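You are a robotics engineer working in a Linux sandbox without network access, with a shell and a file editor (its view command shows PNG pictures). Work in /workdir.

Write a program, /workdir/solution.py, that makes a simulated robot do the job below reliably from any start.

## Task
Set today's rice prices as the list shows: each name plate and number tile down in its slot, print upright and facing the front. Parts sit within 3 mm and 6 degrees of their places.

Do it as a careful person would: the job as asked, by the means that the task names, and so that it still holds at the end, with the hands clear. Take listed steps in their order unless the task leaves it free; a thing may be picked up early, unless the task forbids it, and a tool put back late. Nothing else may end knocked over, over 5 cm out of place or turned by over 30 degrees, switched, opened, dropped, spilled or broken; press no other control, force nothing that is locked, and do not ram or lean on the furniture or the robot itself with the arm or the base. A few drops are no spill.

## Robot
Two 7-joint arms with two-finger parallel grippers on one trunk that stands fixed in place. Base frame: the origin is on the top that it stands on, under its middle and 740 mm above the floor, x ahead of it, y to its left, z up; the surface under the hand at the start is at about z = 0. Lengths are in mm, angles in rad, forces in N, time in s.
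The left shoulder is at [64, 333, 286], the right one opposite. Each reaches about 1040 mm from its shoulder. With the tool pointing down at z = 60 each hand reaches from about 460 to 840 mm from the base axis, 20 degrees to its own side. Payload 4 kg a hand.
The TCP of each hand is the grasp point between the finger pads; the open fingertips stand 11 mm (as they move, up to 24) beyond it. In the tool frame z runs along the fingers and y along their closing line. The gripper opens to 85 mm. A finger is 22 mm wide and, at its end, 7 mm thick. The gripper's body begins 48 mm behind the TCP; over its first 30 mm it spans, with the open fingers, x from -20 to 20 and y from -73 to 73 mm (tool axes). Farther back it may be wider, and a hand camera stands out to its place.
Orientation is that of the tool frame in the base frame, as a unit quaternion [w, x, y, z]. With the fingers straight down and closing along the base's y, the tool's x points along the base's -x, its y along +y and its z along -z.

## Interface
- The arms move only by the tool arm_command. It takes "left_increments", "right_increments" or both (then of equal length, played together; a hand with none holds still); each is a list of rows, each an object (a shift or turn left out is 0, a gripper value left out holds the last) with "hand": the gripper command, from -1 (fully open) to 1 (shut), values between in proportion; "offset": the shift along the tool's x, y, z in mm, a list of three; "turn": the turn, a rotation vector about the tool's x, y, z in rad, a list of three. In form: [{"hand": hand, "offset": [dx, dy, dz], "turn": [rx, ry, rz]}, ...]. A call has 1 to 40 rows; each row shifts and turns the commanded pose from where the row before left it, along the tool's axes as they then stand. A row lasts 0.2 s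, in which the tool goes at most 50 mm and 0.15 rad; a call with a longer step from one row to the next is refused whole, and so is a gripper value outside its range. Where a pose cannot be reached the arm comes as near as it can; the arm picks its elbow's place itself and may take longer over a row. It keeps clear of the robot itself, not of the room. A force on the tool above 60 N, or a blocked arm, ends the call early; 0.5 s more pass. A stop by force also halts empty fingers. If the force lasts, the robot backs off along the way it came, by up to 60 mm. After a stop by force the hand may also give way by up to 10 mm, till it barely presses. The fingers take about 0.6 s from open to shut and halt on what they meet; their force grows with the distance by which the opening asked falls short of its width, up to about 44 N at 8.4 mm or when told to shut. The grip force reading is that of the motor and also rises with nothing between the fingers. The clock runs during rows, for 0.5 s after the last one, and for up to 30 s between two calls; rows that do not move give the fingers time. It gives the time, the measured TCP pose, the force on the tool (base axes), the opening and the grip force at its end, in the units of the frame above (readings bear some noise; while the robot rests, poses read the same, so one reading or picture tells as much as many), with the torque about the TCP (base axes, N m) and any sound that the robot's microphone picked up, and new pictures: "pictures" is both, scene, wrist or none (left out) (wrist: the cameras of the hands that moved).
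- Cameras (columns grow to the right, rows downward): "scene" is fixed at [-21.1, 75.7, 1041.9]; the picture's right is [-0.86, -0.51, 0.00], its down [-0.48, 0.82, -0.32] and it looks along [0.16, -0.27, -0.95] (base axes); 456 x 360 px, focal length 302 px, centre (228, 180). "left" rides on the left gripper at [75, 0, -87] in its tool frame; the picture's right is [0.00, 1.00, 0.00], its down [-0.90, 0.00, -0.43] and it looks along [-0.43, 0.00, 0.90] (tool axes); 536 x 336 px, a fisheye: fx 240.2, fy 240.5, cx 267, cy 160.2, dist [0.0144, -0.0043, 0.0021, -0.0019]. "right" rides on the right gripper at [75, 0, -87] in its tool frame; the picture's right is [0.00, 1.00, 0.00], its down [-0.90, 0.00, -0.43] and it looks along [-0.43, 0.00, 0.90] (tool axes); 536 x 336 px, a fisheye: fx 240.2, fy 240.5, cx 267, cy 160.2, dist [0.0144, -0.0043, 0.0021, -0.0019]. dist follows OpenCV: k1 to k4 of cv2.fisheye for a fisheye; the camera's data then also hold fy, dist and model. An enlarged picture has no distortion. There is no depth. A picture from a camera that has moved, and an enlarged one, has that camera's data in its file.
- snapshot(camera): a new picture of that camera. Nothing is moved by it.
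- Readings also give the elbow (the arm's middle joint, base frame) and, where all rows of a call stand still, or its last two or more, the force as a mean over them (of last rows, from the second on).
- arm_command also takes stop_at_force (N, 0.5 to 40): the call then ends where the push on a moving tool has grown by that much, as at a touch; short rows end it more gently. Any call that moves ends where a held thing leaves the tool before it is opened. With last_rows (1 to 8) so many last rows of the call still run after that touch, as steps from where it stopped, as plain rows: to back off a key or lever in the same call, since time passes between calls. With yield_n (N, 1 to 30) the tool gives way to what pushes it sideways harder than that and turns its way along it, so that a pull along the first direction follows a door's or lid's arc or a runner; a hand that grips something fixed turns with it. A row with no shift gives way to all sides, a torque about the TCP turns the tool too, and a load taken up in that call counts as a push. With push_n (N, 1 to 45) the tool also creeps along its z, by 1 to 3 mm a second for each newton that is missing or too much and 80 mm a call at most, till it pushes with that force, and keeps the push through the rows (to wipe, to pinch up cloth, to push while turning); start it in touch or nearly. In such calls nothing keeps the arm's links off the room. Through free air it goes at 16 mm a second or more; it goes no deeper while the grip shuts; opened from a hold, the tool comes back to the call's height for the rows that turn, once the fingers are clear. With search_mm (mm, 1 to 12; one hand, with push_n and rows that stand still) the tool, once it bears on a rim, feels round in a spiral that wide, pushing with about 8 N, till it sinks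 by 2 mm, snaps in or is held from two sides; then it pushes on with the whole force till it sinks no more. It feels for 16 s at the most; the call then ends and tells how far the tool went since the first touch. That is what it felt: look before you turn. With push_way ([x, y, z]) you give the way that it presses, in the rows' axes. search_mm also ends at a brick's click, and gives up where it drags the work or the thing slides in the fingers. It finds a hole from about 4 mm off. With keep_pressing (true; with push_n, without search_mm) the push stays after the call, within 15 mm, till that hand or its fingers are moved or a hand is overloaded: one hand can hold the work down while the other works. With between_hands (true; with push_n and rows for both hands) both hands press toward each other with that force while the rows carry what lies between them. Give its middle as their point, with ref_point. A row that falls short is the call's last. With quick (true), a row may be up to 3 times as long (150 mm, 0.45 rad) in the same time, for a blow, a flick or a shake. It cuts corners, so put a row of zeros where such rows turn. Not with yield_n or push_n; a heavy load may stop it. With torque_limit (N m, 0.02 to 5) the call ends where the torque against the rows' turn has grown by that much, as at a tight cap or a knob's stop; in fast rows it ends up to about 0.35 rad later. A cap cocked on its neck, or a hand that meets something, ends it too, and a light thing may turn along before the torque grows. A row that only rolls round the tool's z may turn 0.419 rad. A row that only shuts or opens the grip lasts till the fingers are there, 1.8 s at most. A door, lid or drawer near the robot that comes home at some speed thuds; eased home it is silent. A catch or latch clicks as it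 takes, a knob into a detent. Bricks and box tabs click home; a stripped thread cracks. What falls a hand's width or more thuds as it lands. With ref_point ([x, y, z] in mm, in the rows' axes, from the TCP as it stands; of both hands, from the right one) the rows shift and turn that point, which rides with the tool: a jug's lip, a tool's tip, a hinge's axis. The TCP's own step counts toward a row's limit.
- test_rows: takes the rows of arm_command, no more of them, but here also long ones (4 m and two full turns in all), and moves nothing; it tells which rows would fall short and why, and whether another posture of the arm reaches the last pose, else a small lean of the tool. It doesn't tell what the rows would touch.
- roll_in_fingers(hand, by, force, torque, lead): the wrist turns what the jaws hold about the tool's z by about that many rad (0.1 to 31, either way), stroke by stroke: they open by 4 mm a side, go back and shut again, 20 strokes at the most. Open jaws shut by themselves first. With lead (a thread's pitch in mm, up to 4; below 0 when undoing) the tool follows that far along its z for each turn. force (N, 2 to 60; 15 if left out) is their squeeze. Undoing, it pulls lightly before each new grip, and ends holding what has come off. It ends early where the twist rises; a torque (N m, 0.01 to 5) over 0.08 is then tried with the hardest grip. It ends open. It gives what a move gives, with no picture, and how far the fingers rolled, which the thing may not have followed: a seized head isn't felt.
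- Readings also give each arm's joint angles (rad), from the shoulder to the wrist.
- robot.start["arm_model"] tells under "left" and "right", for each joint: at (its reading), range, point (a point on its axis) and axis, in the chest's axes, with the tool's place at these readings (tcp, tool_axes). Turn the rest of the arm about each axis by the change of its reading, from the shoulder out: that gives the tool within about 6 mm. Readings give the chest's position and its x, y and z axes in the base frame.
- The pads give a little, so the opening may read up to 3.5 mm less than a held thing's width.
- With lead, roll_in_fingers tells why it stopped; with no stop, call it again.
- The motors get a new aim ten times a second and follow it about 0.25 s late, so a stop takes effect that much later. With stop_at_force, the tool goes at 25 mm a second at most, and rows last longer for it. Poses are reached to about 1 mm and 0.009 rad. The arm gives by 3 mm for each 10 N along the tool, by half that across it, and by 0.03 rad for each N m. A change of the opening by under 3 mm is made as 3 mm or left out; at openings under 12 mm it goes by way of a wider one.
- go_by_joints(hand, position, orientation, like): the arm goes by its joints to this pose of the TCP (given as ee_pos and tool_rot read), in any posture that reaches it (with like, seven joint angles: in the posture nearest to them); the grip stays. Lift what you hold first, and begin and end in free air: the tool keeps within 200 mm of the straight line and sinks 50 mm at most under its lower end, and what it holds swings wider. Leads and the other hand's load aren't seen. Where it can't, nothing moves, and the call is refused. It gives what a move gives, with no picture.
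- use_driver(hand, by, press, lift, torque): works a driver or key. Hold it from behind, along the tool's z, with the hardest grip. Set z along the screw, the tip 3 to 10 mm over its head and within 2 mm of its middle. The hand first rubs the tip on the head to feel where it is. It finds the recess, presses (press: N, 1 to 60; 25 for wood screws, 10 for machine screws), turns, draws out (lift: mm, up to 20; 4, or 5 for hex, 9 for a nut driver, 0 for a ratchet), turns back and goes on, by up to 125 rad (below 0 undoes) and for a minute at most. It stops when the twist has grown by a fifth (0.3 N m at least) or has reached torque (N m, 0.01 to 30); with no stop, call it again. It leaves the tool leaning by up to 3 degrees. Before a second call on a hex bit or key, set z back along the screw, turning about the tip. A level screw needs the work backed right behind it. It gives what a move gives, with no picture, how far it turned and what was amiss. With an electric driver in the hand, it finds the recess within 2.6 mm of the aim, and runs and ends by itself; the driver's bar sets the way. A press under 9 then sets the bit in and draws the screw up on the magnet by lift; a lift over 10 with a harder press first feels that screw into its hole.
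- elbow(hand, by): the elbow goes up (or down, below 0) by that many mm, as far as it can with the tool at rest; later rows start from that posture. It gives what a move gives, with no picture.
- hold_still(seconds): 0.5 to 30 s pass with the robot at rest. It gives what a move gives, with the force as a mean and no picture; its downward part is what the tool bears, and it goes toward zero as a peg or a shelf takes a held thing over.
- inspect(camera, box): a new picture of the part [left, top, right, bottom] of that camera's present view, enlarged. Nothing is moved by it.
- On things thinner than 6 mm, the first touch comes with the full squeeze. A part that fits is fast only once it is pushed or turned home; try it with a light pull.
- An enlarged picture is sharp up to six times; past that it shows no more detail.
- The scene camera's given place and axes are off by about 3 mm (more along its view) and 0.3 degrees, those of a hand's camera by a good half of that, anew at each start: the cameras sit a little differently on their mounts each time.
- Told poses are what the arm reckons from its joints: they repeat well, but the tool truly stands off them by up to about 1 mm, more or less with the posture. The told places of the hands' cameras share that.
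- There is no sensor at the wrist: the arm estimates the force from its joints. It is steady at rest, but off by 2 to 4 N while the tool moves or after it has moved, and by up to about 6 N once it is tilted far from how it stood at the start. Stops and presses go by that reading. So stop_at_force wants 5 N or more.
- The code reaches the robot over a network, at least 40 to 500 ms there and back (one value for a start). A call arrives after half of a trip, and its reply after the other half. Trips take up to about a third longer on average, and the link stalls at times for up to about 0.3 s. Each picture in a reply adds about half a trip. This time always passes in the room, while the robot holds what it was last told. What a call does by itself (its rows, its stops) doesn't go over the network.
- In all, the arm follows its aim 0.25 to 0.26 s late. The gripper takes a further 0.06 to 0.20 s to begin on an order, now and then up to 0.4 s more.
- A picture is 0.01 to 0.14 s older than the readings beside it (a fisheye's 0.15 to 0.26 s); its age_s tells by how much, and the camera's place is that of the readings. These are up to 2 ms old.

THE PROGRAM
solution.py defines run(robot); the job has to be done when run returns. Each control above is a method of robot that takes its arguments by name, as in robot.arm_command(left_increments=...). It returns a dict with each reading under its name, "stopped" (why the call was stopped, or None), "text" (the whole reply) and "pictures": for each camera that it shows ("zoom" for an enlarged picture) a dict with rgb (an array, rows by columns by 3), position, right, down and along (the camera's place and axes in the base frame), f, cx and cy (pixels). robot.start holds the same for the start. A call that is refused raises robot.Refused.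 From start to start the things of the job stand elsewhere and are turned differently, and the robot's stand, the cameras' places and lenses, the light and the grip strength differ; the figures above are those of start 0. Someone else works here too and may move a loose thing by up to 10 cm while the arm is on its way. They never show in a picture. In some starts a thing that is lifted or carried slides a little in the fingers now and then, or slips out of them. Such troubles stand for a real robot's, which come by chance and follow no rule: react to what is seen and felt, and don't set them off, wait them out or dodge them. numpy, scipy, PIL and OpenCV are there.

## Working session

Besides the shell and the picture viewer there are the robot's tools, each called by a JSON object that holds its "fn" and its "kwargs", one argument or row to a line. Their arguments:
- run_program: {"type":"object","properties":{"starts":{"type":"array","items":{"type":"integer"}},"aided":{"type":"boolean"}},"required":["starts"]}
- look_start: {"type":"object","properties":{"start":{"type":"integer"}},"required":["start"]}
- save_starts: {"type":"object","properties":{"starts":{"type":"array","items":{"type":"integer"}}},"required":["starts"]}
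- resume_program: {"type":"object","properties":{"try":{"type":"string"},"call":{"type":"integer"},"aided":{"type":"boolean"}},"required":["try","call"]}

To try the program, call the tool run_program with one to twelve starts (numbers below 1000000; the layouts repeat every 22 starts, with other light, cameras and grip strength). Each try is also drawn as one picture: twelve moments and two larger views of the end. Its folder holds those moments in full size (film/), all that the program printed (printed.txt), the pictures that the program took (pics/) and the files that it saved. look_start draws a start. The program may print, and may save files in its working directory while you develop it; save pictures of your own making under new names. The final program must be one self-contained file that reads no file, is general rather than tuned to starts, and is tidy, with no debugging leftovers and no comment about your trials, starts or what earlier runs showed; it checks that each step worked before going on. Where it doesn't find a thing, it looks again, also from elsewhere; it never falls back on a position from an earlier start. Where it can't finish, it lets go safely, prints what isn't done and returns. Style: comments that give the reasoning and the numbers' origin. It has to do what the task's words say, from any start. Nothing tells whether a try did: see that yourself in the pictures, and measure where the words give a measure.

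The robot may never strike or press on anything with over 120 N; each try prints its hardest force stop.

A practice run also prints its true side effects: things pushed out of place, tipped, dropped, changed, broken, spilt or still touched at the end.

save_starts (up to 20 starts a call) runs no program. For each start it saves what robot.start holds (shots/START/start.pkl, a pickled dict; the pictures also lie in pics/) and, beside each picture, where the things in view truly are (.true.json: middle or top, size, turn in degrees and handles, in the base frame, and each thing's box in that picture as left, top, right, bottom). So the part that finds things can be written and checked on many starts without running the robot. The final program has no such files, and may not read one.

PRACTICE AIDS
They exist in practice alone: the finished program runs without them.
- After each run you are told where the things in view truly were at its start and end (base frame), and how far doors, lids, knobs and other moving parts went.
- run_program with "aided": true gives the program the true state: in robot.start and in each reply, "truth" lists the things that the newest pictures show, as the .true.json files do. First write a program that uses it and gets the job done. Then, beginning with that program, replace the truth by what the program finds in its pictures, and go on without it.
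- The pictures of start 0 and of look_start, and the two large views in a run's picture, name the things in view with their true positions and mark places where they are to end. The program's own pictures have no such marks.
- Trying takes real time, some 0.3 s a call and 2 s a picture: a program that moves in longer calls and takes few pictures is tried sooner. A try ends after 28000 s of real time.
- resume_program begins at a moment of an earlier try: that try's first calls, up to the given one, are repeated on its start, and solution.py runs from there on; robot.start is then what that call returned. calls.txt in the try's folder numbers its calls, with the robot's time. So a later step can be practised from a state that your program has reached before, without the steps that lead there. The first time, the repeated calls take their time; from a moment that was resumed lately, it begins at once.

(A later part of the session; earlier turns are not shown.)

```bash
cd /workdir && cat src/d_fit.py src/e_loose.py
```

```text
# ---------------------------------------------------------------------------- fitting models to edges
class Edges:
    """Points on a model's edges, with each edge's direction, in the model's own frame. With bright,
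    the edges run anticlockwise (seen from above) round something redder than its surroundings."""

    def __init__(self, lines, spacing, bright=False):
        points, ways = [], []
        for one, other in lines:
            count = max(3, int(np.linalg.norm(other - one) / spacing))
            points.append(one + np.outer((np.arange(count) + 0.75) / (count + 0.5), other - one))
            ways.append(np.tile(unit(other - one), (count, 1)))
        self.points, self.ways, self.bright = np.concatenate(points), np.concatenate(ways), bright


def ring(corners):
    return list(zip(corners, np.roll(corners, -1, axis=0)))


def top_corners(box):
    return apply(box[0], box[1] * np.array([(-1, -1, 1), (1, -1, 1), (1, 1, 1), (-1, 1, 1)]))


def box_lines(box):
    top = top_corners(box)
    bottom = top - 2 * box[1][2] * box[0][:3, 2]
    return ring(top) + list(zip(top, bottom)) + ring(bottom)


class Sighting:
    """How strong an edge the picture has across each visible point of a model near a pose."""

    def __init__(self, picture, edges, frame, boxes, reach):
        self.picture = picture
        points, ways = apply(frame, edges.points), edges.ways @ frame[:3, :3].T
        self.pixels = picture.project(points)
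        run = picture.project(points + ways) - self.pixels
        self.scale = picture.focal[0] / np.linalg.norm(points - picture.eye, axis=1)    # px per mm
        keep = picture.sees(points, boxes) & (np.linalg.norm(run, axis=1) > 0.25 * self.scale)
        self.points, self.pixels, self.scale, run = edges.points[keep], self.pixels[keep], self.scale[keep], run[keep]
        # Each direction gets the same say, or long edges would drown the short ones that cross them.
        axis = np.abs(edges.ways[keep]).argmax(1)
        self.share = 1 / np.maximum(np.bincount(axis, minlength=3), 0.04 * len(keep) + 2)[axis]
        along = unit(run)
        self.across = np.c_[-along[:, 1], along[:, 0]]
        self.typical = np.median(self.scale) if keep.any() else 1.0
        self.pitch = max(0.5, reach * self.typical / 40)
        count = int((reach * self.typical + 3) / self.pitch)
        self.offsets = np.arange(-count, count + 1) * self.pitch
        lines = self.pixels[:, None] + self.offsets[:, None] * self.across[:, None]
        colours = np.mean([picture.read(lines + aside * along[:, None]) for aside in (-2, -1, 0, 1, 2)], axis=0)
        slope = gaussian_filter1d(colours, max(1.0, 0.9 / self.pitch), axis=1, order=1)
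        rise = np.maximum(-slope[..., 0], 0) if edges.bright else np.linalg.norm(slope, axis=-1) * 0.7
        # The step in grey levels that this slope stands for; wood grain makes up to about 15.
        self.step = rise * 2.5 * max(1.0, 1.2 / self.pitch) * picture.shows(lines)
        self.strength = self.step ** 2 / (self.step ** 2 + (60 if edges.bright else 22) ** 2)

    def shift(self, frame, camera=None):
        """How many px across its edge each point lies from where it was looked for."""
        return ((self.picture.project(apply(frame, self.points), camera) - self.pixels) * self.across).sum(1)

    def support(self, shifts, blur=0.0):
        """The points' edge strengths at these shifts, summed by their shares; blur is in mm."""
        strength = self.strength
        if blur:
            strength = gaussian_filter1d(strength, max(0.3, blur * self.typical / self.pitch), axis=1)
        index = np.rint((shifts - self.offsets[0]) / self.pitch).astype(int)
        return strength[np.arange(len(strength)), np.clip(index, 0, len(self.offsets) - 1)] @ self.share

    def lock(self, frame, within):
        """Tie each point to the strongest edge near where the pose puts it."""
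        away = (self.offsets - self.shift(frame)[:, None]) / np.maximum(within * self.scale, 1.5)[:, None]
        step, rows = self.step, np.arange(len(self.step))
        peaks = np.zeros(step.shape, bool)
        peaks[:, 1:-1] = (step[:, 1:-1] > step[:, :-2]) & (step[:, 1:-1] >= step[:, 2:])
        merit = peaks * self.strength * np.exp(-away ** 2 / 2)
        best = np.clip(merit.argmax(1), 1, step.shape[1] - 2)
        before, at, after = step[rows, best - 1], step[rows, best], step[rows, best + 1]
        part = np.clip((before - after) / np.minimum(2 * (before - 2 * at + after), -1e-6), -0.5, 0.5)
        self.found = self.offsets[best] + part * self.pitch
        self.weight = self.strength[rows, best] * (merit[rows, best] > 0.1)

    def misfit(self, frame, camera=None, firm=False):
        """Residuals in units of the edges' noise (1 px); unless firm, strays are flattened."""
        error = self.shift(frame, camera) - self.found
        return self.weight * (error if firm else np.sign(error) * np.sqrt(np.log1p(error ** 2)))


class Model:
    """A rigid thing: its boxes, which hide its own far edges, its edges, and its half size."""

    def __init__(self, boxes, edges, lever):
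        self.boxes, self.edges, self.lever = boxes, edges, lever

    def sight(self, pictures, frame, reach, others):
        return [Sighting(picture, self.edges, frame, placed(frame, self.boxes) + list(others), reach)
                for picture in pictures]

    def align(self, pictures, frame, spans, others=()):
        """Try all poses within spans (shifts along and turns about the model's own axes) and
        return the one whose edges the pictures show best. The other boxes hide edges."""
        sizes = np.array(spans) * np.repeat((1, self.lever), 3)
        fine = max(sizes.max() / 9, 0.5)
        tries = grid(*[np.linspace(-span, span, 2 * int(np.ceil(size / fine)) + 1) for span, size in zip(spans, sizes)])
        total = -1e-6 * np.abs(tries).sum(1)    # where nothing is seen, the pose stays
        for seen in self.sight(pictures, frame, np.linalg.norm(sizes), others):
            small = np.diag((0.5, 0.5, 0.5, 0.005, 0.005, 0.005))
            slopes = np.array([seen.shift(nudged(frame, change)) / change.max() for change in small])
            total += np.concatenate([seen.support(some @ slopes, fine / 2)
                                     for some in np.array_split(tries, len(tries) // 2000 + 1)])
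        return nudged(frame, tries[total.argmax()])

    def polish(self, pictures, frame, freedom, others=()):
        """Least squares on the nearest edges; freedom is how far each of the six directions may
        be expected to move. Returns the pose and the edges' mean strength, from 0 to 1."""
        freedom, change = np.array(freedom, float), np.zeros(6)
        for within in (1.2, 0.6):
            now = nudged(frame, change * freedom)
            sightings = self.sight(pictures, now, 3.0, others)
            for seen in sightings:
                seen.lock(now, within)
            change = least_squares(lambda c: np.concatenate(
                [seen.misfit(nudged(frame, c * freedom)) for seen in sightings] + [c]), change, max_nfev=25).x
        frame = nudged(frame, change * freedom)
        support = sum(seen.support(seen.shift(frame)) for seen in sightings)
        return frame, support / max(sum(seen.share.sum() for seen in sightings), 1.5)


def piece_model(kind):
    """A piece's edges are rounded, which makes it look 0.2 smaller all round."""
    box, = grown([piece_box(np.eye(4), kind)], -0.2)
    return Model([box], Edges(box_lines(box), 4), np.linalg.norm(box[1]))


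# ---------------------------------------------------------------------------- finding board, holders and list
def layers(picture):
    """For each pixel how much it looks like each kind of surface, from its tone against the table's."""
    light, red, yellow = np.moveaxis(picture.tones() - WOOD, -1, 0)
    foreign = ramp(np.hypot(red - 0.04, 0.8 * yellow), 0.14, 0.26)
    green = ramp(red, -0.30, -0.42) * ramp(yellow, -0.65, -0.5)
    return {"green": green, "wood": 1 - foreign, "foreign": foreign,
            "brown": (1 - foreign) * ramp(red * 3 - light, 0.1, 0.45),
            "paper": ramp(light, -0.1, 0.15) * ramp(yellow, -0.1, -0.2) * ramp(red, -0.45, -0.35)}


def border(length, depth):
    return Edges(ring(top_corners(block(pose(), (length, depth, 0)))), 24).points


class Thing(Model):
    """A model that stands on the table, with marks (layer, weight, points) that say what its
    surfaces and surroundings look like."""

    def __init__(self, boxes, edges, lever, marks):
        super().__init__(boxes, edges, lever)
        self.marks = marks

    def guesses(self, pictures, middle, extent, yaw_span, others):
        """The best six poses for the marks, on a 4 mm and 3 degree grid about the pose middle."""
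        cell, pad = 4.0, 70    # the pad is wider than any thing's half
        shape = (2 * np.array(extent) / cell).astype(int) + 1
        corner = middle[:2, 3] - extent
        table = np.stack(np.meshgrid(*[corner[i] + (np.arange(shape[i] + 2 * pad) - pad) * cell for i in (0, 1)],
                                     indexing="ij"), -1)
        maps = {}
        for picture in pictures:
            look, clear = layers(picture), (picture.render()[1] >= 0).astype(np.float32)
            for z in {z for _, _, points in self.marks for z in points[:, 2]}:
                pixels = picture.project(np.dstack([table, np.full(table.shape[:2], z)]))
                shown = picture.read(pixels, clear)
                for layer in {layer for layer, _, points in self.marks if z in points[:, 2]}:
                    maps[layer, z] = maps.get((layer, z), 0) + (picture.read(pixels, look[layer]) - 0.5) * shown
        yaws = yaw_of(middle) + np.radians(np.arange(-yaw_span, yaw_span + 1, 3))
        scores = np.zeros((len(yaws), *shape), np.float32)
        for score, yaw in zip(scores, yaws):
            for layer, weight, points in self.marks:
                cells = np.rint(apply(flat_pose(0, 0, yaw), points)[:, :2] / cell).astype(int) + pad
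                for (i, j), z in zip(cells, points[:, 2]):
                    score += maps[layer, z][i:i + shape[0], j:j + shape[1]] * np.float32(weight / len(points))
        # No thing's middle can be within 40 of another thing.
        scores[:, outside(np.dstack([table, np.full(table.shape[:2], 10)])[pad:-pad, pad:-pad], others) < 40] = -np.inf
        found = []
        for _ in range(6):
            k, i, j = np.unravel_index(scores.argmax(), scores.shape)
            found.append(flat_pose(*(corner + cell * np.array([i, j])), yaws[k]))
            scores[max(k - 2, 0):k + 3, max(i - 3, 0):i + 4, max(j - 3, 0):j + 4] = -np.inf
        return found

    def likeness(self, pictures, frame, others):
        """How well the visible marks agree with the pictures: 1 for all, 0 for no better than chance."""
        total = 0.0
        looks = [layers(picture) for picture in pictures]
        for layer, weight, points in self.marks:
            points = apply(frame, points)
            hiding = list(others) + ([] if layer == "foreign" else placed(frame, self.boxes))
            values = np.concatenate([picture.read(picture.project(points), look[layer])[picture.sees(points, hiding)]
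                                     for picture, look in zip(pictures, looks)])
            total += weight * (2 * values - 1).sum() / max(len(values), len(points) / 4)
        return total / sum(abs(weight) for _, weight, _ in self.marks)

    def settle(self, pictures, frame, span, others=()):
        """The pose on the table, within span of the given one, at which the edges fit; and how well."""
        frame = flat_pose(*frame[:2, 3], yaw_of(frame))
        while span > 2:
            frame = self.align(pictures, frame, (span, span, 0, 0, 0, span / self.lever), others)
            span /= 3
        return self.polish(pictures, frame, (2, 2, 0.3, 0, 0, 0.02), others)

    def find(self, pictures, middle, extent, yaw_span, others):
        """The best pose in this part of the table, and a mark from 0 to 1 for how sure it is."""
        results = []
        for guess in self.guesses(pictures, middle, extent, yaw_span, others):
            frame, support = self.settle(pictures, guess, 10, others)
            results.append((frame, np.sqrt(support * max(self.likeness(pictures, frame, others), 0))))
        return max(results, key=lambda result: result[1])


def board_thing(filled):
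    """The green board with its white rims, and pieces in the slots whose numbers are in filled."""
    treads = np.concatenate([grid(np.linspace(-112, 112, 15), (y - 15, y + 14), [z]) for y, z in TREADS])
    rims = Edges([line for box in RIM_BOXES for line in ring(top_corners(box))], 8, bright=True)
    marks = [("green", 2, treads), ("green", -1, border(BOARD_WIDTH + 50, 4 * STEP_RUN + 50))]
    return Thing(BODIES["board"] + [piece_box(SLOTS[i][1], SLOTS[i][0]) for i in filled], rims, 130, marks)


def holder_thing(kind, filled):
    """A brown holder with pieces in the seats whose numbers are in filled."""
    length, depth, top = BASES[kind]
    pieces = [box for i in filled for box in placed(SEATS[kind][i], piece_model(kind).boxes)]
    lines = [line for box in BODIES[kind][:1] + pieces for line in box_lines(box)]
    lines += [line for i, box in enumerate(SEAT_BOXES[kind]) if i not in filled for line in ring(top_corners(box))]
    rows = np.array(SEAT_ROWS[kind][1])
    lanes = np.r_[(rows[1:] + rows[:-1]) / 2, 8 - depth / 2, depth / 2 - 8]
    around = border(length + 24, depth + 24)
    marks = [("brown", 1, grid(np.linspace(8 - length / 2, length / 2 - 8, 14), lanes, [top])),
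             ("brown", -0.7, around), ("wood", 0.5, around)]
    if filled:
        body = grid(np.arange(8 - SIZE[kind][0] / 2, SIZE[kind][0] / 2, 12), [0], (8, 24))
        marks.append(("foreign", min(1.0, 0.2 * len(filled)), np.concatenate([apply(box[0], body) for box in pieces])))
    return Thing(BODIES[kind] + pieces, Edges(lines, 8), 120, marks)


def list_thing():
    """White paper between the coloured cells, and a green bar under each row."""
    outlines = [(-210, 210, 0, 300)] + CELLS + [(-138, 201, bottom - 7.5, bottom) for _, _, bottom, _ in CELLS[::3]]
    lines = [line for a, b, c, d in outlines for line in ring(on_sheet([(a, c), (b, c), (b, d), (a, d)]))]
    heights = 41 + 65 * np.arange(4)
    marks = [("paper", 2, on_sheet(grid((-205, -140, -133, 54, 126, 195, 203), heights))),
             ("paper", -1, on_sheet(grid((71, 77, 108, 114, 139, 145, 176, 182), heights))),
             ("green", 0.7, on_sheet(grid(np.linspace(-130, 195, 10), heights - 30)))]
    return Thing(LIST_BOXES[:1], Edges(lines, 16), 220, marks)


# ---------------------------------------------------------------------------- telling and finding pieces
def shades(tone):
    """The tones that a paint takes on from deep shade to full light, with and without some gloss."""
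    light, red, yellow = tone
    green = light - (red - yellow) / 3
    linear = (np.maximum(np.exp([green + red, green, green - yellow]) - 12, 1) / 255) ** 2.2    # sRGB's gamma
    mix = grid(np.r_[np.geomspace(0.06, 1.6, 24), np.geomspace(0.4, 1.3, 12)], (0, 0, 0.006, 0.015, 0.04))
    return tones(255 * np.minimum(mix[:, :1] * (linear + mix[:, 1:]), 1) ** (1 / 2.2))


TONE_LOW, TONE_STEP, TONE_BINS = np.array([2.2, -1.7, -1.5]), np.array([0.15, 0.05, 0.05]), (26, 70, 72)


def tone_bins(tone):
    return tuple(np.moveaxis(np.clip((tone - TONE_LOW) / TONE_STEP, 0, np.array(TONE_BINS) - 1).astype(int), -1, 0))


def tone_density(samples, blur):
    """How often each tone occurs: a histogram, blurred by so many bins."""
    counts = np.bincount(np.ravel_multi_index(tone_bins(samples), TONE_BINS), minlength=np.prod(TONE_BINS))
    return gaussian_filter(counts.reshape(TONE_BINS).astype(np.float32) / max(len(samples), 1), blur)


def skin(kind, spacing):
    """Points on a piece's surface; their normals, as long as the area that each stands for; and
    which of them may bear print, whichever way up the piece is."""
    size = SIZE[kind]
    ticks = [((np.arange(count) + 0.5) / count - 0.5) * side for count, side in zip(np.ceil(size / spacing), size)]
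    points, normals = [], []
    for axis, sign in itertools.product(range(3), (-1, 1)):
        face = grid(*[[sign * size[i] / 2] if i == axis else ticks[i] for i in range(3)])
        points.append(face)
        normals.append(np.tile(np.eye(3)[axis] * sign * size.prod() / size[axis] / len(face), (len(face), 1)))
    points = np.concatenate(points)
    inked = (np.abs(points[:, 0]) < PRINT_WIDTH[kind] / 2) & (np.abs(points[:, 2]) < HEIGHT / 2 - 4)
    return points, np.concatenate(normals), inked


class Clue:
    """For each pixel of a picture the odds, from -1 to 1, that it shows a wanted piece rather than
    what should be there. usual holds the tone densities of the table and of each group of boxes."""

    def __init__(self, picture, groups, usual, wanted):
        self.picture = picture
        self.depth, labels = picture.render(groups)
        bins = tone_bins(picture.tones())
        # The small terms make a tone that fits neither count against the piece.
        odds = np.log((wanted[bins] + 3e-6) / (np.array(usual)[(np.maximum(labels, 0),) + bins] + 1e-5))
        self.odds = (np.clip(odds / 1.5, -1, 1) * (labels >= 0)).astype(np.float32)

    def at(self, points, odds=None):
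        """The odds at these points, and which of them nothing known hides (with 4 mm of doubt)."""
        pixels = self.picture.project(points)
        seen = np.linalg.norm(points - self.picture.eye, axis=-1) < self.picture.read(pixels, self.depth) + 4
        return self.picture.read(pixels, self.odds if odds is None else odds) * seen, seen


def spots(clues, low, high, cell, count):
    """The places in a box of space on which the clues agree most, as (score, place)."""
    places = grid(*[np.arange(a, b, cell) for a, b in zip(low, high)])
    total, views = np.zeros(len(places)), np.zeros(len(places))
    for clue in clues:
        blur = 4 * clue.picture.focal[0] / np.linalg.norm(places.mean(0) - clue.picture.eye)    # 4 mm, in px
        odds, seen = clue.at(places, cv2.GaussianBlur(np.maximum(clue.odds, -0.3), (0, 0), blur))
        total, views = total + odds, views + seen
    scores, found = total / np.sqrt(np.maximum(views, 2)), []
    while len(found) < count and scores.max() > 0.1:
        found.append((scores.max(), places[scores.argmax()]))
        scores[np.linalg.norm(places - found[-1][1], axis=1) < 45] = 0
    return found


def cover(clues, kind, middles, turns, spacing):
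    """For pieces in these poses: the odds summed over their visible area, and that area."""
    points, normals, inked = skin(kind, spacing)
    places, facing = points @ turns.transpose(0, 2, 1) + middles[:, None], normals @ turns.transpose(0, 2, 1)
    total = visible = 0
    for clue in clues:
        odds, seen = clue.at(places)
        area = np.maximum((unit(clue.picture.eye - places) * facing).sum(-1), 0) * seen
        total = total + (area * np.where(inked, np.maximum(odds, 0), odds)).sum(1)    # print is no fault
        visible = visible + area.sum(1)
    return total, visible


def lying(clues, kind, near):
    """Four poses near a place in which a piece covers the clues' odds best. Of 3000 random poses
    the best are kept and shaken, by ever less."""
    chance, children = np.random.default_rng(0), 60
    middles = near + chance.normal(size=(3000, 3)) * SIZE[kind].sum() / 12
    middles[:, 2] = np.abs(middles[:, 2])
    turns = Rotation.from_quat(chance.normal(size=(3000, 4)))
    best = np.argsort(-cover(clues, kind, middles, turns.as_matrix(), 12)[0])[:16]
    for step in np.geomspace(8, 0.7, 16):
        parents = np.repeat(best, children)
        shake = chance.normal(size=(len(parents), 2, 3)) * chance.random((len(parents), 2, 1)) * step
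        shake[::children] = 0
        middles, turns = middles[parents] + shake[:, 0], Rotation.from_rotvec(shake[:, 1] / 20) * turns[parents]
        scores = cover(clues, kind, middles, turns.as_matrix(), 9 if step > 2 else 5)[0].reshape(-1, children)
        best = (np.arange(len(scores)) * children + scores.argmax(1))[np.argsort(-scores.max(1))]
        best = best[:max(4, len(best) - 1)]
    return [pose(middles[i], turns[i].as_rotvec()) for i in best]


def against_flips(picture, kind, frame, others):
    """For each of the FLIPS, how many 1 mm rows of the face in view speak against it. The print
    reaches from 8 below the front's middle to 20 above it, and all else is blank."""
    toward = unit(apply(inverse(frame), picture.eye))[1]
    against = np.zeros(4)
    if abs(toward) < 0.25:
        return against
    half = SIZE[kind][0] / 2 - 4
    for z in np.r_[-19:-12, -5:6, 13:20]:
        points = apply(frame, grid(np.arange(-half, half + 1), [np.sign(toward) * THICK / 2], [z]))
        if picture.sees(points, others).all():
            # Print is lighter or darker than both ends of its row; a shadow's edge is not.
            light = gaussian_filter1d(picture.tone_at(points)[:, 0], 0.7)
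            inked = max(light.max() - light[[0, -1]].max(), light[[0, -1]].min() - light.min()) > 0.25
            for number, flip in enumerate(FLIPS):
                against[number] += inked != (toward * flip[1, 1] < 0 and z * flip[2, 2] > -8)
    return against
```

```bash
cd /workdir && cat old/src_v1/e_robot.py old/src_v1/f_job.py
```

```text
# ---------------------------------------------------------------------------- moving and looking
def quaternion(frame):
    return np.roll(Rotation.from_matrix(frame[:3, :3]).as_quat(), 1).tolist()


def other_hand(hand):
    return HANDS[1 - HANDS.index(hand)]


class Body:
    """The robot's moves and cameras, and its newest readings."""

    def __init__(self, robot):
        self.robot, self.reading = robot, dict(robot.start)
        self.arms = {hand: Arm(hand, robot.start) for hand in HANDS}
        self.lens = {hand: robot.start["pictures"][hand] for hand in HANDS}
        self.eye = {hand: inverse(self.tool(hand)) @ Picture(self.lens[hand]).told for hand in HANDS}
        self.mount = {hand: np.eye(4) for hand in HANDS}

    def call(self, control, **arguments):
        try:
            reply = getattr(self.robot, control)(**arguments)
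        except self.robot.Refused as refusal:
            raise Trouble(f"{control} was refused: {refusal}") from refusal
        self.reading.update(reply)
        return reply

    def tool(self, hand):
        turn = Rotation.from_quat(np.roll(self.reading[f"{hand}_tool_rot"], -1))
        return pose(self.reading[f"{hand}_ee_pos"], turn.as_rotvec())

    def joints(self, hand):
        return np.array(self.reading[f"{hand}_joint angles"], float)

    def opening(self, hand):
        return self.reading[f"{hand}_gripper_width"]

    def rows(self, hand, rows, **options):
        return self.call("arm_command", **{f"{hand}_increments": rows}, **options)

    def glide(self, hand, *targets, speed=150.0, rest=0, **options):
        """Go straight from pose to pose, then stand for rest rows. Returns why it stopped, or None."""
        rows, now = [], self.tool(hand)
        for target in targets:
            shift, turn = target[:3, 3] - now[:3, 3], turn_of(inverse(now) @ target)
            count = int(max(np.linalg.norm(shift) / (0.2 * speed), np.linalg.norm(turn) / 0.1)) + 1
            for k in range(count):
                axes = (now @ pose(turn=turn * k / count))[:3, :3]
                rows.append({"offset": (shift @ axes / count).tolist(), "turn": (turn / count).tolist()})
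            now = target
        rows += [{}] * rest
        for first in range(0, len(rows), 40):
            stopped = self.rows(hand, rows[first:first + 40], **options)["stopped"]
            if stopped:
                return stopped
        return None

    def reach(self, hand, *targets, within=3.0, speed=150.0):
        """Glide through free air, and make good what the arm misses the last pose by."""
        for attempt in range(3):
            stopped = self.glide(hand, *targets, speed=speed, rest=1)
            if stopped:
                raise Trouble(f"the {hand} hand was stopped: {stopped}")
            targets = targets[-1:]
            distance, angle = gap(self.tool(hand), targets[0])
            if distance + 50 * angle < within:    # a piece's foot is about 50 from the TCP
                return
        if distance + 50 * angle > within + 1.5:
            raise Trouble(f"the {hand} hand stays {distance:.1f} mm and {angle:.3f} rad off its aim")

    def set_opening(self, hand, width):
        if abs(self.opening(hand) - width) > 3:
            self.rows(hand, [{"hand": 1 - width / 42.5}, {}])

    def swing(self, hand, joints):
        """One move by the joints. The control wants the tool near the straight line between its
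        ends (200 aside, 50 below), so a move that bulges by half of that is made in halves."""
        arm, begin = self.arms[hand], self.joints(hand)
        track = arm.chain(np.linspace(begin, joints, 13))[1][:, :3, 3]
        bulge = np.linalg.norm(track - np.linspace(track[0], track[-1], 13), axis=1).max()
        if bulge > 100 or track[:, 2].min() < track[[0, -1], 2].min() - 25:
            self.swing(hand, (begin + joints) / 2)
            self.swing(hand, joints)
            return
        target = arm.tool_at(joints)
        stopped = self.call("go_by_joints", hand=hand, position=target[:3, 3].tolist(),
                            orientation=quaternion(target), like=joints.tolist())["stopped"]
        if stopped:
            raise Trouble(f"the {hand} arm was stopped on its way: {stopped}")

    def picture(self, camera, data):
        if camera == "scene":
            return Picture(data)
        return Picture(data, self.mount[camera], self.tool(camera), self.opening(camera))

    def snapshot(self, camera):
        return self.picture(camera, self.call("snapshot", camera=camera)["pictures"][camera])

    def zoom(self, hand, points):
        """An enlarged picture of these points. It is a flat projection, which stretches badly
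        beyond about 45 degrees (190 px) from the lens's axis, so the box stays within that."""
        whole = Picture(self.lens[hand])
        pixels = whole.project(points, self.tool(hand) @ self.eye[hand] @ self.mount[hand])
        low, high = np.maximum(whole.centre - 190, 0), np.minimum(whole.centre + 190, whole.size)
        middle = (np.clip(pixels.min(0), low, high) + np.clip(pixels.max(0), low, high)) / 2
        half = np.maximum((np.clip(pixels.max(0), low, high) - middle) + 4, 45)
        box = np.r_[np.maximum(middle - half, 0), np.minimum(middle + half, whole.size)].astype(int).tolist()
        return self.picture(hand, self.call("inspect", camera=hand, box=box)["pictures"]["zoom"])


# ---------------------------------------------------------------------------- the job
NARROW = 22.0        # opening round a piece: 7 to spare on each side, and clear of the next row
LIFT = 80.0          # a piece lifted by this has its foot 24 above its neighbours' tops
GRIP_DEPTH = 14.0    # of the pads' middle under a piece's top; the fingertips stay 13 above the socket
PAD_MIDDLE = 5.0     # shut, the 37 long pads end 24 beyond the TCP


def grip_pose(side, tilt, along=0.0):
    """The tool in a piece's frame, pinching its faces. The camera is on the piece's right (side 1)
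    or left (-1), and the hand leans in the piece's plane so that the camera goes up."""
    x = np.array([side * np.cos(tilt), 0, np.sin(tilt)])
    z = np.array([side * np.sin(tilt), 0, -np.cos(tilt)])
    return pose_of_axes(np.array([along, 0, HEIGHT - GRIP_DEPTH]) - PAD_MIDDLE * z, x, np.cross(z, x), z)


def backed(tool):
    """The tool drawn back along its fingers till it is LIFT higher; its camera then sees the place."""
    return tool @ pose((0, 0, LIFT / tool[2, 2]))


def corners(boxes):
    return np.concatenate([apply(middle, grid(*[(-1, 1)] * 3) * half) for middle, half in boxes])


def direction(azimuth, dip):
    """The unit vector with this bearing that points this far below the level, in degrees."""
    azimuth, dip = np.radians([azimuth, dip])
    return np.array([np.cos(azimuth) * np.cos(dip), np.sin(azimuth) * np.cos(dip), -np.sin(dip)])


class Piece:
    """A plate or tile. Its socket is ("board", slot number) or (kind, seat number)."""

    def __init__(self, kind, socket):
        self.kind, self.socket, self.tone = kind, socket, None


class Job(Body):
    def __init__(self, robot):
        super().__init__(robot)
        self.frames = {}
        self.pieces = [Piece(kind, (kind, i)) for kind in HOLDERS for i in range(len(SEATS[kind]))]
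        self.calibrated = set()
        self.parked = set()

    # ------------------------------------------------------------------------ what stands where
    def foot(self, socket):
        owner, number = socket
        return self.frames[owner] @ (SLOTS[number][1] if owner == "board" else SEATS[owner][number])

    def filled(self, owner):
        return sorted(p.socket[1] for p in self.pieces if p.socket and p.socket[0] == owner)

    def thing(self, owner):
        if owner == "list":
            return list_thing()
        if owner != "board":
            return holder_thing(owner, self.filled(owner))
        board = board_thing()
        board.boxes = board.boxes + [piece_box(SLOTS[i][1], SLOTS[i][0]) for i in self.filled("board")]
        return board

    def boxes(self, but=None):
        return [box for owner, frame in self.frames.items() if owner != but
                for box in placed(frame, LIST_BOXES if owner == "list" else self.thing(owner).boxes)]

    def room(self, hand, other_joints=None):
        other = self.arms[other_hand(hand)]
        joints = self.joints(other.name) if other_joints is None else other_joints
        middles, radii = other.balls(joints[None], np.r_[HAND_BALLS, FINGER_BALLS])
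        balls = np.r_[np.c_[middles[0], radii], other.column]
        if "list" not in self.frames:    # nothing on the table is taller than the list
            return Room(self.arms[hand], [block(pose((700, 0, 0)), (960, 3000, 345))], balls, self.bounds())
        boxes = placed(self.frames["list"], LIST_BOXES)
        if "board" in self.frames:
            boxes += placed(self.frames["board"], [block(pose(middle[:3, 3] * (1, 1, 0)), 2 * half + SOCKET * UP)
                                                   for middle, half in STEP_BOXES])
            boxes += [piece_box(self.foot(("board", i)), SLOTS[i][0]) for i in self.filled("board")]
        boxes += [block(self.frames[kind], (*HOLDERS[kind]["size"], HOLDER_TOP + HEIGHT))
                  for kind in HOLDERS if kind in self.frames]
        return Room(self.arms[hand], boxes, balls, self.bounds())

    def bounds(self):
        ys = [self.arms[hand].shoulder[1] + side * 170 for hand, side in zip(HANDS, (1, -1))]
        ys += [self.robot.start[f"{hand}_ee_pos"][1] + side * 120 for hand, side in zip(HANDS, (1, -1))]
        ys += [self.frames[kind][1, 3] + side * 340 for kind in HOLDERS if kind in self.frames for side in (1, -1)]
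        return np.array([(-300, min(ys)), (self.frames["list"][0, 3] + 100 if "list" in self.frames else 700, max(ys))])

    # ------------------------------------------------------------------------ getting about
    def travel(self, hand, joints, load=np.zeros((0, 4))):
        self.parked.discard(hand)
        for node in self.room(hand).way(self.joints(hand), joints, load)[1:]:
            self.swing(hand, node)

    def best_posture(self, hand, choices, room=None):
        """Of (tool pose, cost) choices, the posture that is free, easy and near; with its cost."""
        arm, room = self.arms[hand], room or self.room(hand)
        best = (np.inf, None)
        for tool, cost in sorted(choices, key=lambda choice: choice[1]):
            joints = arm.postures(tool) if cost < best[0] else []
            if len(joints):
                free = room.clearance(joints, np.zeros((0, 4)))
                costs = cost + arm.strain(joints) + 0.3 * np.abs(joints - self.joints(hand)).max(1)
                costs += np.where(free > 25, 30 / np.maximum(free, 25), np.inf)
                if costs.min() < best[0]:
                    best = (costs.min(), joints[costs.argmin()])
        return best

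    def park_posture(self, hand):
        """High up and out to the arm's own side, where the other arm never has to go."""
        side = 1 if hand == "left" else -1
        at = self.arms[hand].shoulder + (250, side * 280, 130)
        at[1] = np.clip(at[1], self.bounds()[0, 1] + 130, self.bounds()[1, 1] - 130)
        choices = [(pose(at, (0, 0, roll)) @ pose(turn=(0, np.pi, 0)), 0) for roll in np.arange(8) * np.pi / 4]
        return self.best_posture(hand, choices, Room(self.arms[hand], [], MAST_BALLS, self.bounds()))[1]

    def make_way(self, hand):
        """Park the other arm."""
        idle = other_hand(hand)
        if idle not in self.parked:
            self.travel(idle, self.park_posture(idle))
            self.parked.add(idle)

    def planning_room(self, hand):
        idle = other_hand(hand)
        return self.room(hand, None if idle in self.parked else self.park_posture(idle))

    def look(self, points, distance, ways, hands=HANDS, rolls=range(0, 360, 45)):
        """An enlarged picture of the points, by the hand that most easily looks along one of the
        (direction, cost) ways. rolls are bearings of the picture's right, in degrees."""
        middle = (points.min(0) + points.max(0)) / 2
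        options = []
        for hand in hands:
            choices = []
            for way, cost in ways:
                for roll in rolls:
                    right = direction(roll, 0)
                    right = unit(right - (right @ way) * way)
                    # The fingers fill the picture's lower part, so the aim is 12 degrees above its middle.
                    camera = pose_of_axes(middle - distance * way, right, np.cross(way, right), way) \
                        @ pose(turn=(-np.radians(12), 0, 0))
                    choices.append((camera @ inverse(self.eye[hand]), cost))
            cost, joints = self.best_posture(hand, choices, self.planning_room(hand))
            options.append((cost + (hand in self.parked), hand, joints))
        _, hand, joints = min(options, key=lambda option: option[0])
        if joints is None:
            raise Trouble("no hand gets to a place to look from")
        self.make_way(hand)
        self.travel(hand, joints)
        self.call("hold_still", seconds=0.5)
        return hand, self.zoom(hand, points)

    # ------------------------------------------------------------------------ the survey
    def overview(self):
        for hand in HANDS:    # up and back is away from the list, which leans the other way
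            tool = self.tool(hand)
            tool[0, 3], tool[2, 3] = min(tool[0, 3], 310), 410
            self.glide(hand, tool, speed=200, rest=2)
        pictures = [self.snapshot(camera) for camera in ("scene",) + HANDS]
        for owner, middle, extent, yaw_span in (("list", 580, 180, 30), ("board", 320, 220, 36),
                                                ("tile", 320, 260, 54), ("plate", 320, 260, 54)):
            frame, sure = self.thing(owner).find(pictures, (middle, 0), (extent, 800), -np.pi / 2, yaw_span,
                                                 self.boxes(but=owner))
            self.note(f"overview {owner} {sure:.2f}", owner, frame)
            self.frames[owner] = frame

    def calibrate(self, hand):
        """The camera sits up to 3 mm off its told place, more than the slots' lead-in. Views of the
        board with the hand turned three ways tell the camera's place from the board's."""
        board = self.thing("board")
        ways = [(direction(0, 90), 0)] + [(direction(bearing, dip), (90 - dip) / 25)
                                          for bearing in range(0, 360, 45) for dip in (70, 55)]
        sightings = []
        for rolls in ((-20, 0, 20), (65, 90, 115), (160, 180, 200)):
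            try:
                _, picture = self.look(corners(placed(self.frames["board"], RIM_BOXES)), 270, ways, [hand], rolls)
            except Trouble as trouble:
                self.note(str(trouble))
                if "stopped" in str(trouble):
                    raise
                continue
            frame, _ = board.settle([picture], self.frames["board"], 12)
            frame, support, seen = polish([picture], board.edges, frame, board.boxes, (3, 3, 3, .01, .01, .01))
            self.note(f"calib {hand} support {support:.2f}", "board", frame)
            if support > 0.4:
                sightings += seen
        if len(sightings) < 2:
            raise Trouble(f"the {hand} camera does not make out the board")
        # Expected sizes: the board stands level on the table; the mount's errors are as the manual says.
        scale = np.array([10, 10, 0.5, 0.0005, 0.0005, 0.05, 1.8, 1.8, 1.8, 0.003, 0.003, 0.003])

        def misfit(change):
            frame, mount = nudged(self.frames["board"], (change * scale)[:6]), nudged(np.eye(4), (change * scale)[6:])
            # The edges of one view share that view's pose error, so they count as a few.
            return np.concatenate([0.3 * seen.misfit(frame, seen.picture.told @ mount) for seen in sightings] + [change])

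        def plain(change):
            frame, mount = nudged(self.frames["board"], (change * scale)[:6]), nudged(np.eye(4), (change * scale)[6:])
            return np.concatenate([0.3 * seen.weight * (seen.shift(frame, seen.picture.told @ mount) - seen.found)
                                   for seen in sightings] + [change])

        change = least_squares(misfit, least_squares(plain, np.zeros(12)).x).x * scale
        self.frames["board"], self.mount[hand] = nudged(self.frames["board"], change[:6]), nudged(np.eye(4), change[6:])
        self.note(f"mount {hand} {np.round(change[6:9], 2)} {np.round(change[9:], 4)}", "board", self.frames["board"])
        self.calibrated.add(hand)

    def front_ways(self, owner, dips):
        """Ways to look at a thing: best squarely at its front, at the first dip."""
        facing = np.degrees(yaw_of(self.frames[owner])) + 90
        return [(direction(facing + aside, dip), abs(aside) / 25 + abs(dip - dips[0]) / 20)
                for aside in (0, -25, 25, -50, 50, -75, 75) for dip in dips]

    def read_list(self):
        sheet = self.thing("list")
        points = apply(self.frames["list"], on_sheet(grid((-150, 215), (-5, 280))))
        _, picture = self.look(points, 430, self.front_ways("list", (40, 30, 55)), rolls=(-90, 90))
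        frame, support = sheet.settle([picture], self.frames["list"], 12)
        frame, support, _ = polish([picture], sheet.edges, frame, sheet.boxes, (3, 3, 3, .02, .01, .02))
        self.note(f"list support {support:.2f}", "list", frame)
        self.cells = []
        for left, right, bottom, top in CELLS:
            points = apply(frame, on_sheet(grid(np.linspace(left + 4, right - 4, 40), np.linspace(bottom + 4, top - 4, 20))))
            self.cells.append(np.median(tones(picture.read(picture.project(points))), axis=0))
        self.note(f"cells {np.round(np.array(self.cells, float), 2).tolist()}")

    def read_holder(self, kind):
        holder = self.thing(kind)
        _, picture = self.look(corners(placed(self.frames[kind], holder.boxes)), 290,
                               self.front_ways(kind, (55, 70, 85)))
        self.frames[kind], support = holder.settle([picture], self.frames[kind], 12, self.boxes(but=kind))
        self.note(f"holder {kind} support {support:.2f} like {holder.likeness([picture], self.frames[kind]):.2f}", kind, self.frames[kind])
        for piece in self.pieces:
            if piece.kind == kind:
                core = grid(np.linspace(-1, 1, 15) * (WIDTH[kind] / 2 - 3), [0], np.linspace(20, HEIGHT - 2, 10))
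                points = apply(self.foot(piece.socket), core)
                points = points[picture.sees(points, [box for box in self.boxes() if box_distance(points[0], box) > 0])]
                piece.tone = np.median(tones(picture.read(picture.project(points))), axis=0)
                self.note(f"  tone {piece.socket} {len(points)} {np.round(piece.tone, 2)}")

    def match(self):
        costs = np.array([[np.linalg.norm((piece.tone - cell) * (0.4, 1, 1)) + 100 * (piece.kind != kind)
                           for piece in self.pieces] for cell, (kind, _) in zip(self.cells, SLOTS)])
        slots, chosen = linear_sum_assignment(costs)
        self.wanted = [self.pieces[i] for i in chosen]
        self.note(f"match {[p.socket[1] for p in self.wanted]} {np.round(costs[slots, chosen], 2)} next {np.round(np.sort(costs, 1)[:, 1], 2)}")

    # ------------------------------------------------------------------------ planning a transfer
    def working_postures(self, hand, tool, room):
        """Postures at a socket that also serve for the way up and the way back; with their costs,
        and the postures that they lead to at the backed pose."""
        arm = self.arms[hand]
        down = arm.postures(tool)
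        if not len(down):
            return down, np.zeros(0)
        costs, free = arm.strain(down), room.clearance(down)
        good = np.ones(len(down), bool)
        for target in (raised(tool, LIFT), backed(tool)):
            joints, there = arm.follow(down, target)
            good &= there & (arm.margin(joints) > 0.03) & (np.abs(joints - down).max(1) < 0.9)
            free = np.minimum(free, room.clearance(joints))
            costs = np.maximum(costs, arm.strain(joints))
        good &= free > 4
        return joints[good], costs[good] + 12 / free[good]

    def plan(self, kind, source, goal):
        """The cheapest (cost, hand, grip, posture at the source, posture at the goal)."""
        best = (np.inf, None, None, None, None)
        for hand in HANDS:
            room = self.planning_room(hand)
            for tilt in sorted(range(-10, 51, 5), key=abs):
                cost = (tilt / 30) ** 2 + 0.6 * (hand in self.parked) + (tilt < 0) * 0.2
                for side in (1, -1):
                    if cost > best[0]:
                        continue
                    grip = grip_pose(side, np.radians(tilt))
                    takes, take_costs = self.working_postures(hand, source @ grip, room)
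                    puts, put_costs = self.working_postures(hand, goal @ grip, room) if len(takes) else (takes, [])
                    if len(puts):
                        costs = cost + take_costs[:, None] + put_costs + 0.7 * np.abs(takes[:, None] - puts).max(2)
                        i, j = np.unravel_index(costs.argmin(), costs.shape)
                        if costs[i, j] < best[0]:
                            best = (costs[i, j], hand, grip, takes[i], puts[j])
        return best

    # ------------------------------------------------------------------------ one transfer
    def measure(self, hand, socket):
        """The socket's pose as this hand's camera sees it from close by."""
        owner = socket[0]
        thing = self.thing(owner)
        picture = self.zoom(hand, apply(self.foot(socket), grid((-90, 90), (-75, 75), (10, 56))))
        frame, _ = thing.settle([picture], self.frames[owner], 5, self.boxes(but=owner))
        frame, support, _ = polish([picture], thing.edges, frame, thing.boxes, (2, 2, 1, .002, .002, .01),
                                   self.boxes(but=owner))
        self.note(f"measure {socket} support {support:.2f} like {thing.likeness([picture], frame):.2f} moved {gap(frame, self.frames[owner])[0]:.1f}", owner, frame)
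        self.frames[owner] = frame
        return self.foot(socket)

    def transfer(self, piece, goal):
        cost, hand, grip, take, put = self.plan(piece.kind, self.foot(piece.socket), self.foot(goal))
        if hand is None:
            raise Trouble("no plan")
        self.note(f"--- {piece.socket} -> {goal} {hand} cost {cost:.1f} tilt {np.degrees(np.arcsin(grip[2, 0])):.0f} side {np.sign(grip[0, 0])}")
        self.hand = hand
        self.make_way(hand)
        self.set_opening(hand, NARROW)
        self.travel(hand, take)
        self.note(f"posture off {np.round(self.joints(hand) - take, 2)}")
        self.call("hold_still", seconds=0.5)
        foot = self.measure(hand, piece.socket)
        self.reach(hand, foot @ grip, within=1.0, speed=100)
        self.rows(hand, [{"hand": 1}, {}])
        self.held(hand, "gripped", piece, grip)
        piece.socket = None
        self.reach(hand, raised(foot @ grip, LIFT), speed=100)
        outline = apply(inverse(grip), grid((-WIDTH[piece.kind] / 2, WIDTH[piece.kind] / 2), (-4, 4), (0, HEIGHT)))
        self.zoom(hand, apply(self.tool(hand), outline))
        self.held(hand, "lifted", piece, grip)
        across = np.linspace(-1, 1, 2 if piece.kind == "tile" else 5) * (WIDTH[piece.kind] / 2 - 10)
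        load = np.c_[apply(inverse(grip), grid(across, [0], (10, 45))), np.full(2 * len(across), 14)]
        self.travel(hand, put, load)
        self.call("hold_still", seconds=0.5)
        foot = self.measure(hand, goal)
        self.zoom(hand, apply(self.tool(hand), outline))
        self.held(hand, "arrived", piece, grip)
        seated = foot @ grip
        self.reach(hand, raised(seated, LIFT), raised(seated, SOCKET + 5), within=0.8, speed=100)
        stopped = self.glide(hand, raised(seated, -2), speed=20, stop_at_force=10)
        self.note(f"inserted: {stopped} off {np.round((inverse(foot) @ self.tool(hand) @ inverse(grip))[:3, 3], 1)} force {self.reading[hand + '_ft_force']}")
        self.set_opening(hand, NARROW)
        piece.socket = goal
        self.reach(hand, backed(seated))
        self.zoom(hand, apply(foot, grid((-70, 70), (-40, 40), (0, 56))))
        self.placed_note(piece, foot)

    def work(self):
        self.overview()
        for hand in HANDS:
            self.calibrate(hand)
        self.read_list()
        for kind in HOLDERS:
            self.read_holder(kind)
        self.match()
        for slot, piece in enumerate(self.wanted):
            if self.plan(piece.kind, self.foot(piece.socket), self.foot(("board", slot)))[1] is None:
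                self.note(f"NO PLAN {slot}")
                continue
            try:
                self.transfer(piece, ("board", slot))
            except Trouble as trouble:
                self.note(f"TROUBLE {trouble}")
                if "left the tool" not in str(trouble):
                    raise
                self.call("hold_still", seconds=1)
                self.snapshot("scene")
                self.snapshot(self.hand)
                self.show_truth(piece)
                self.set_opening(self.hand, NARROW)
```

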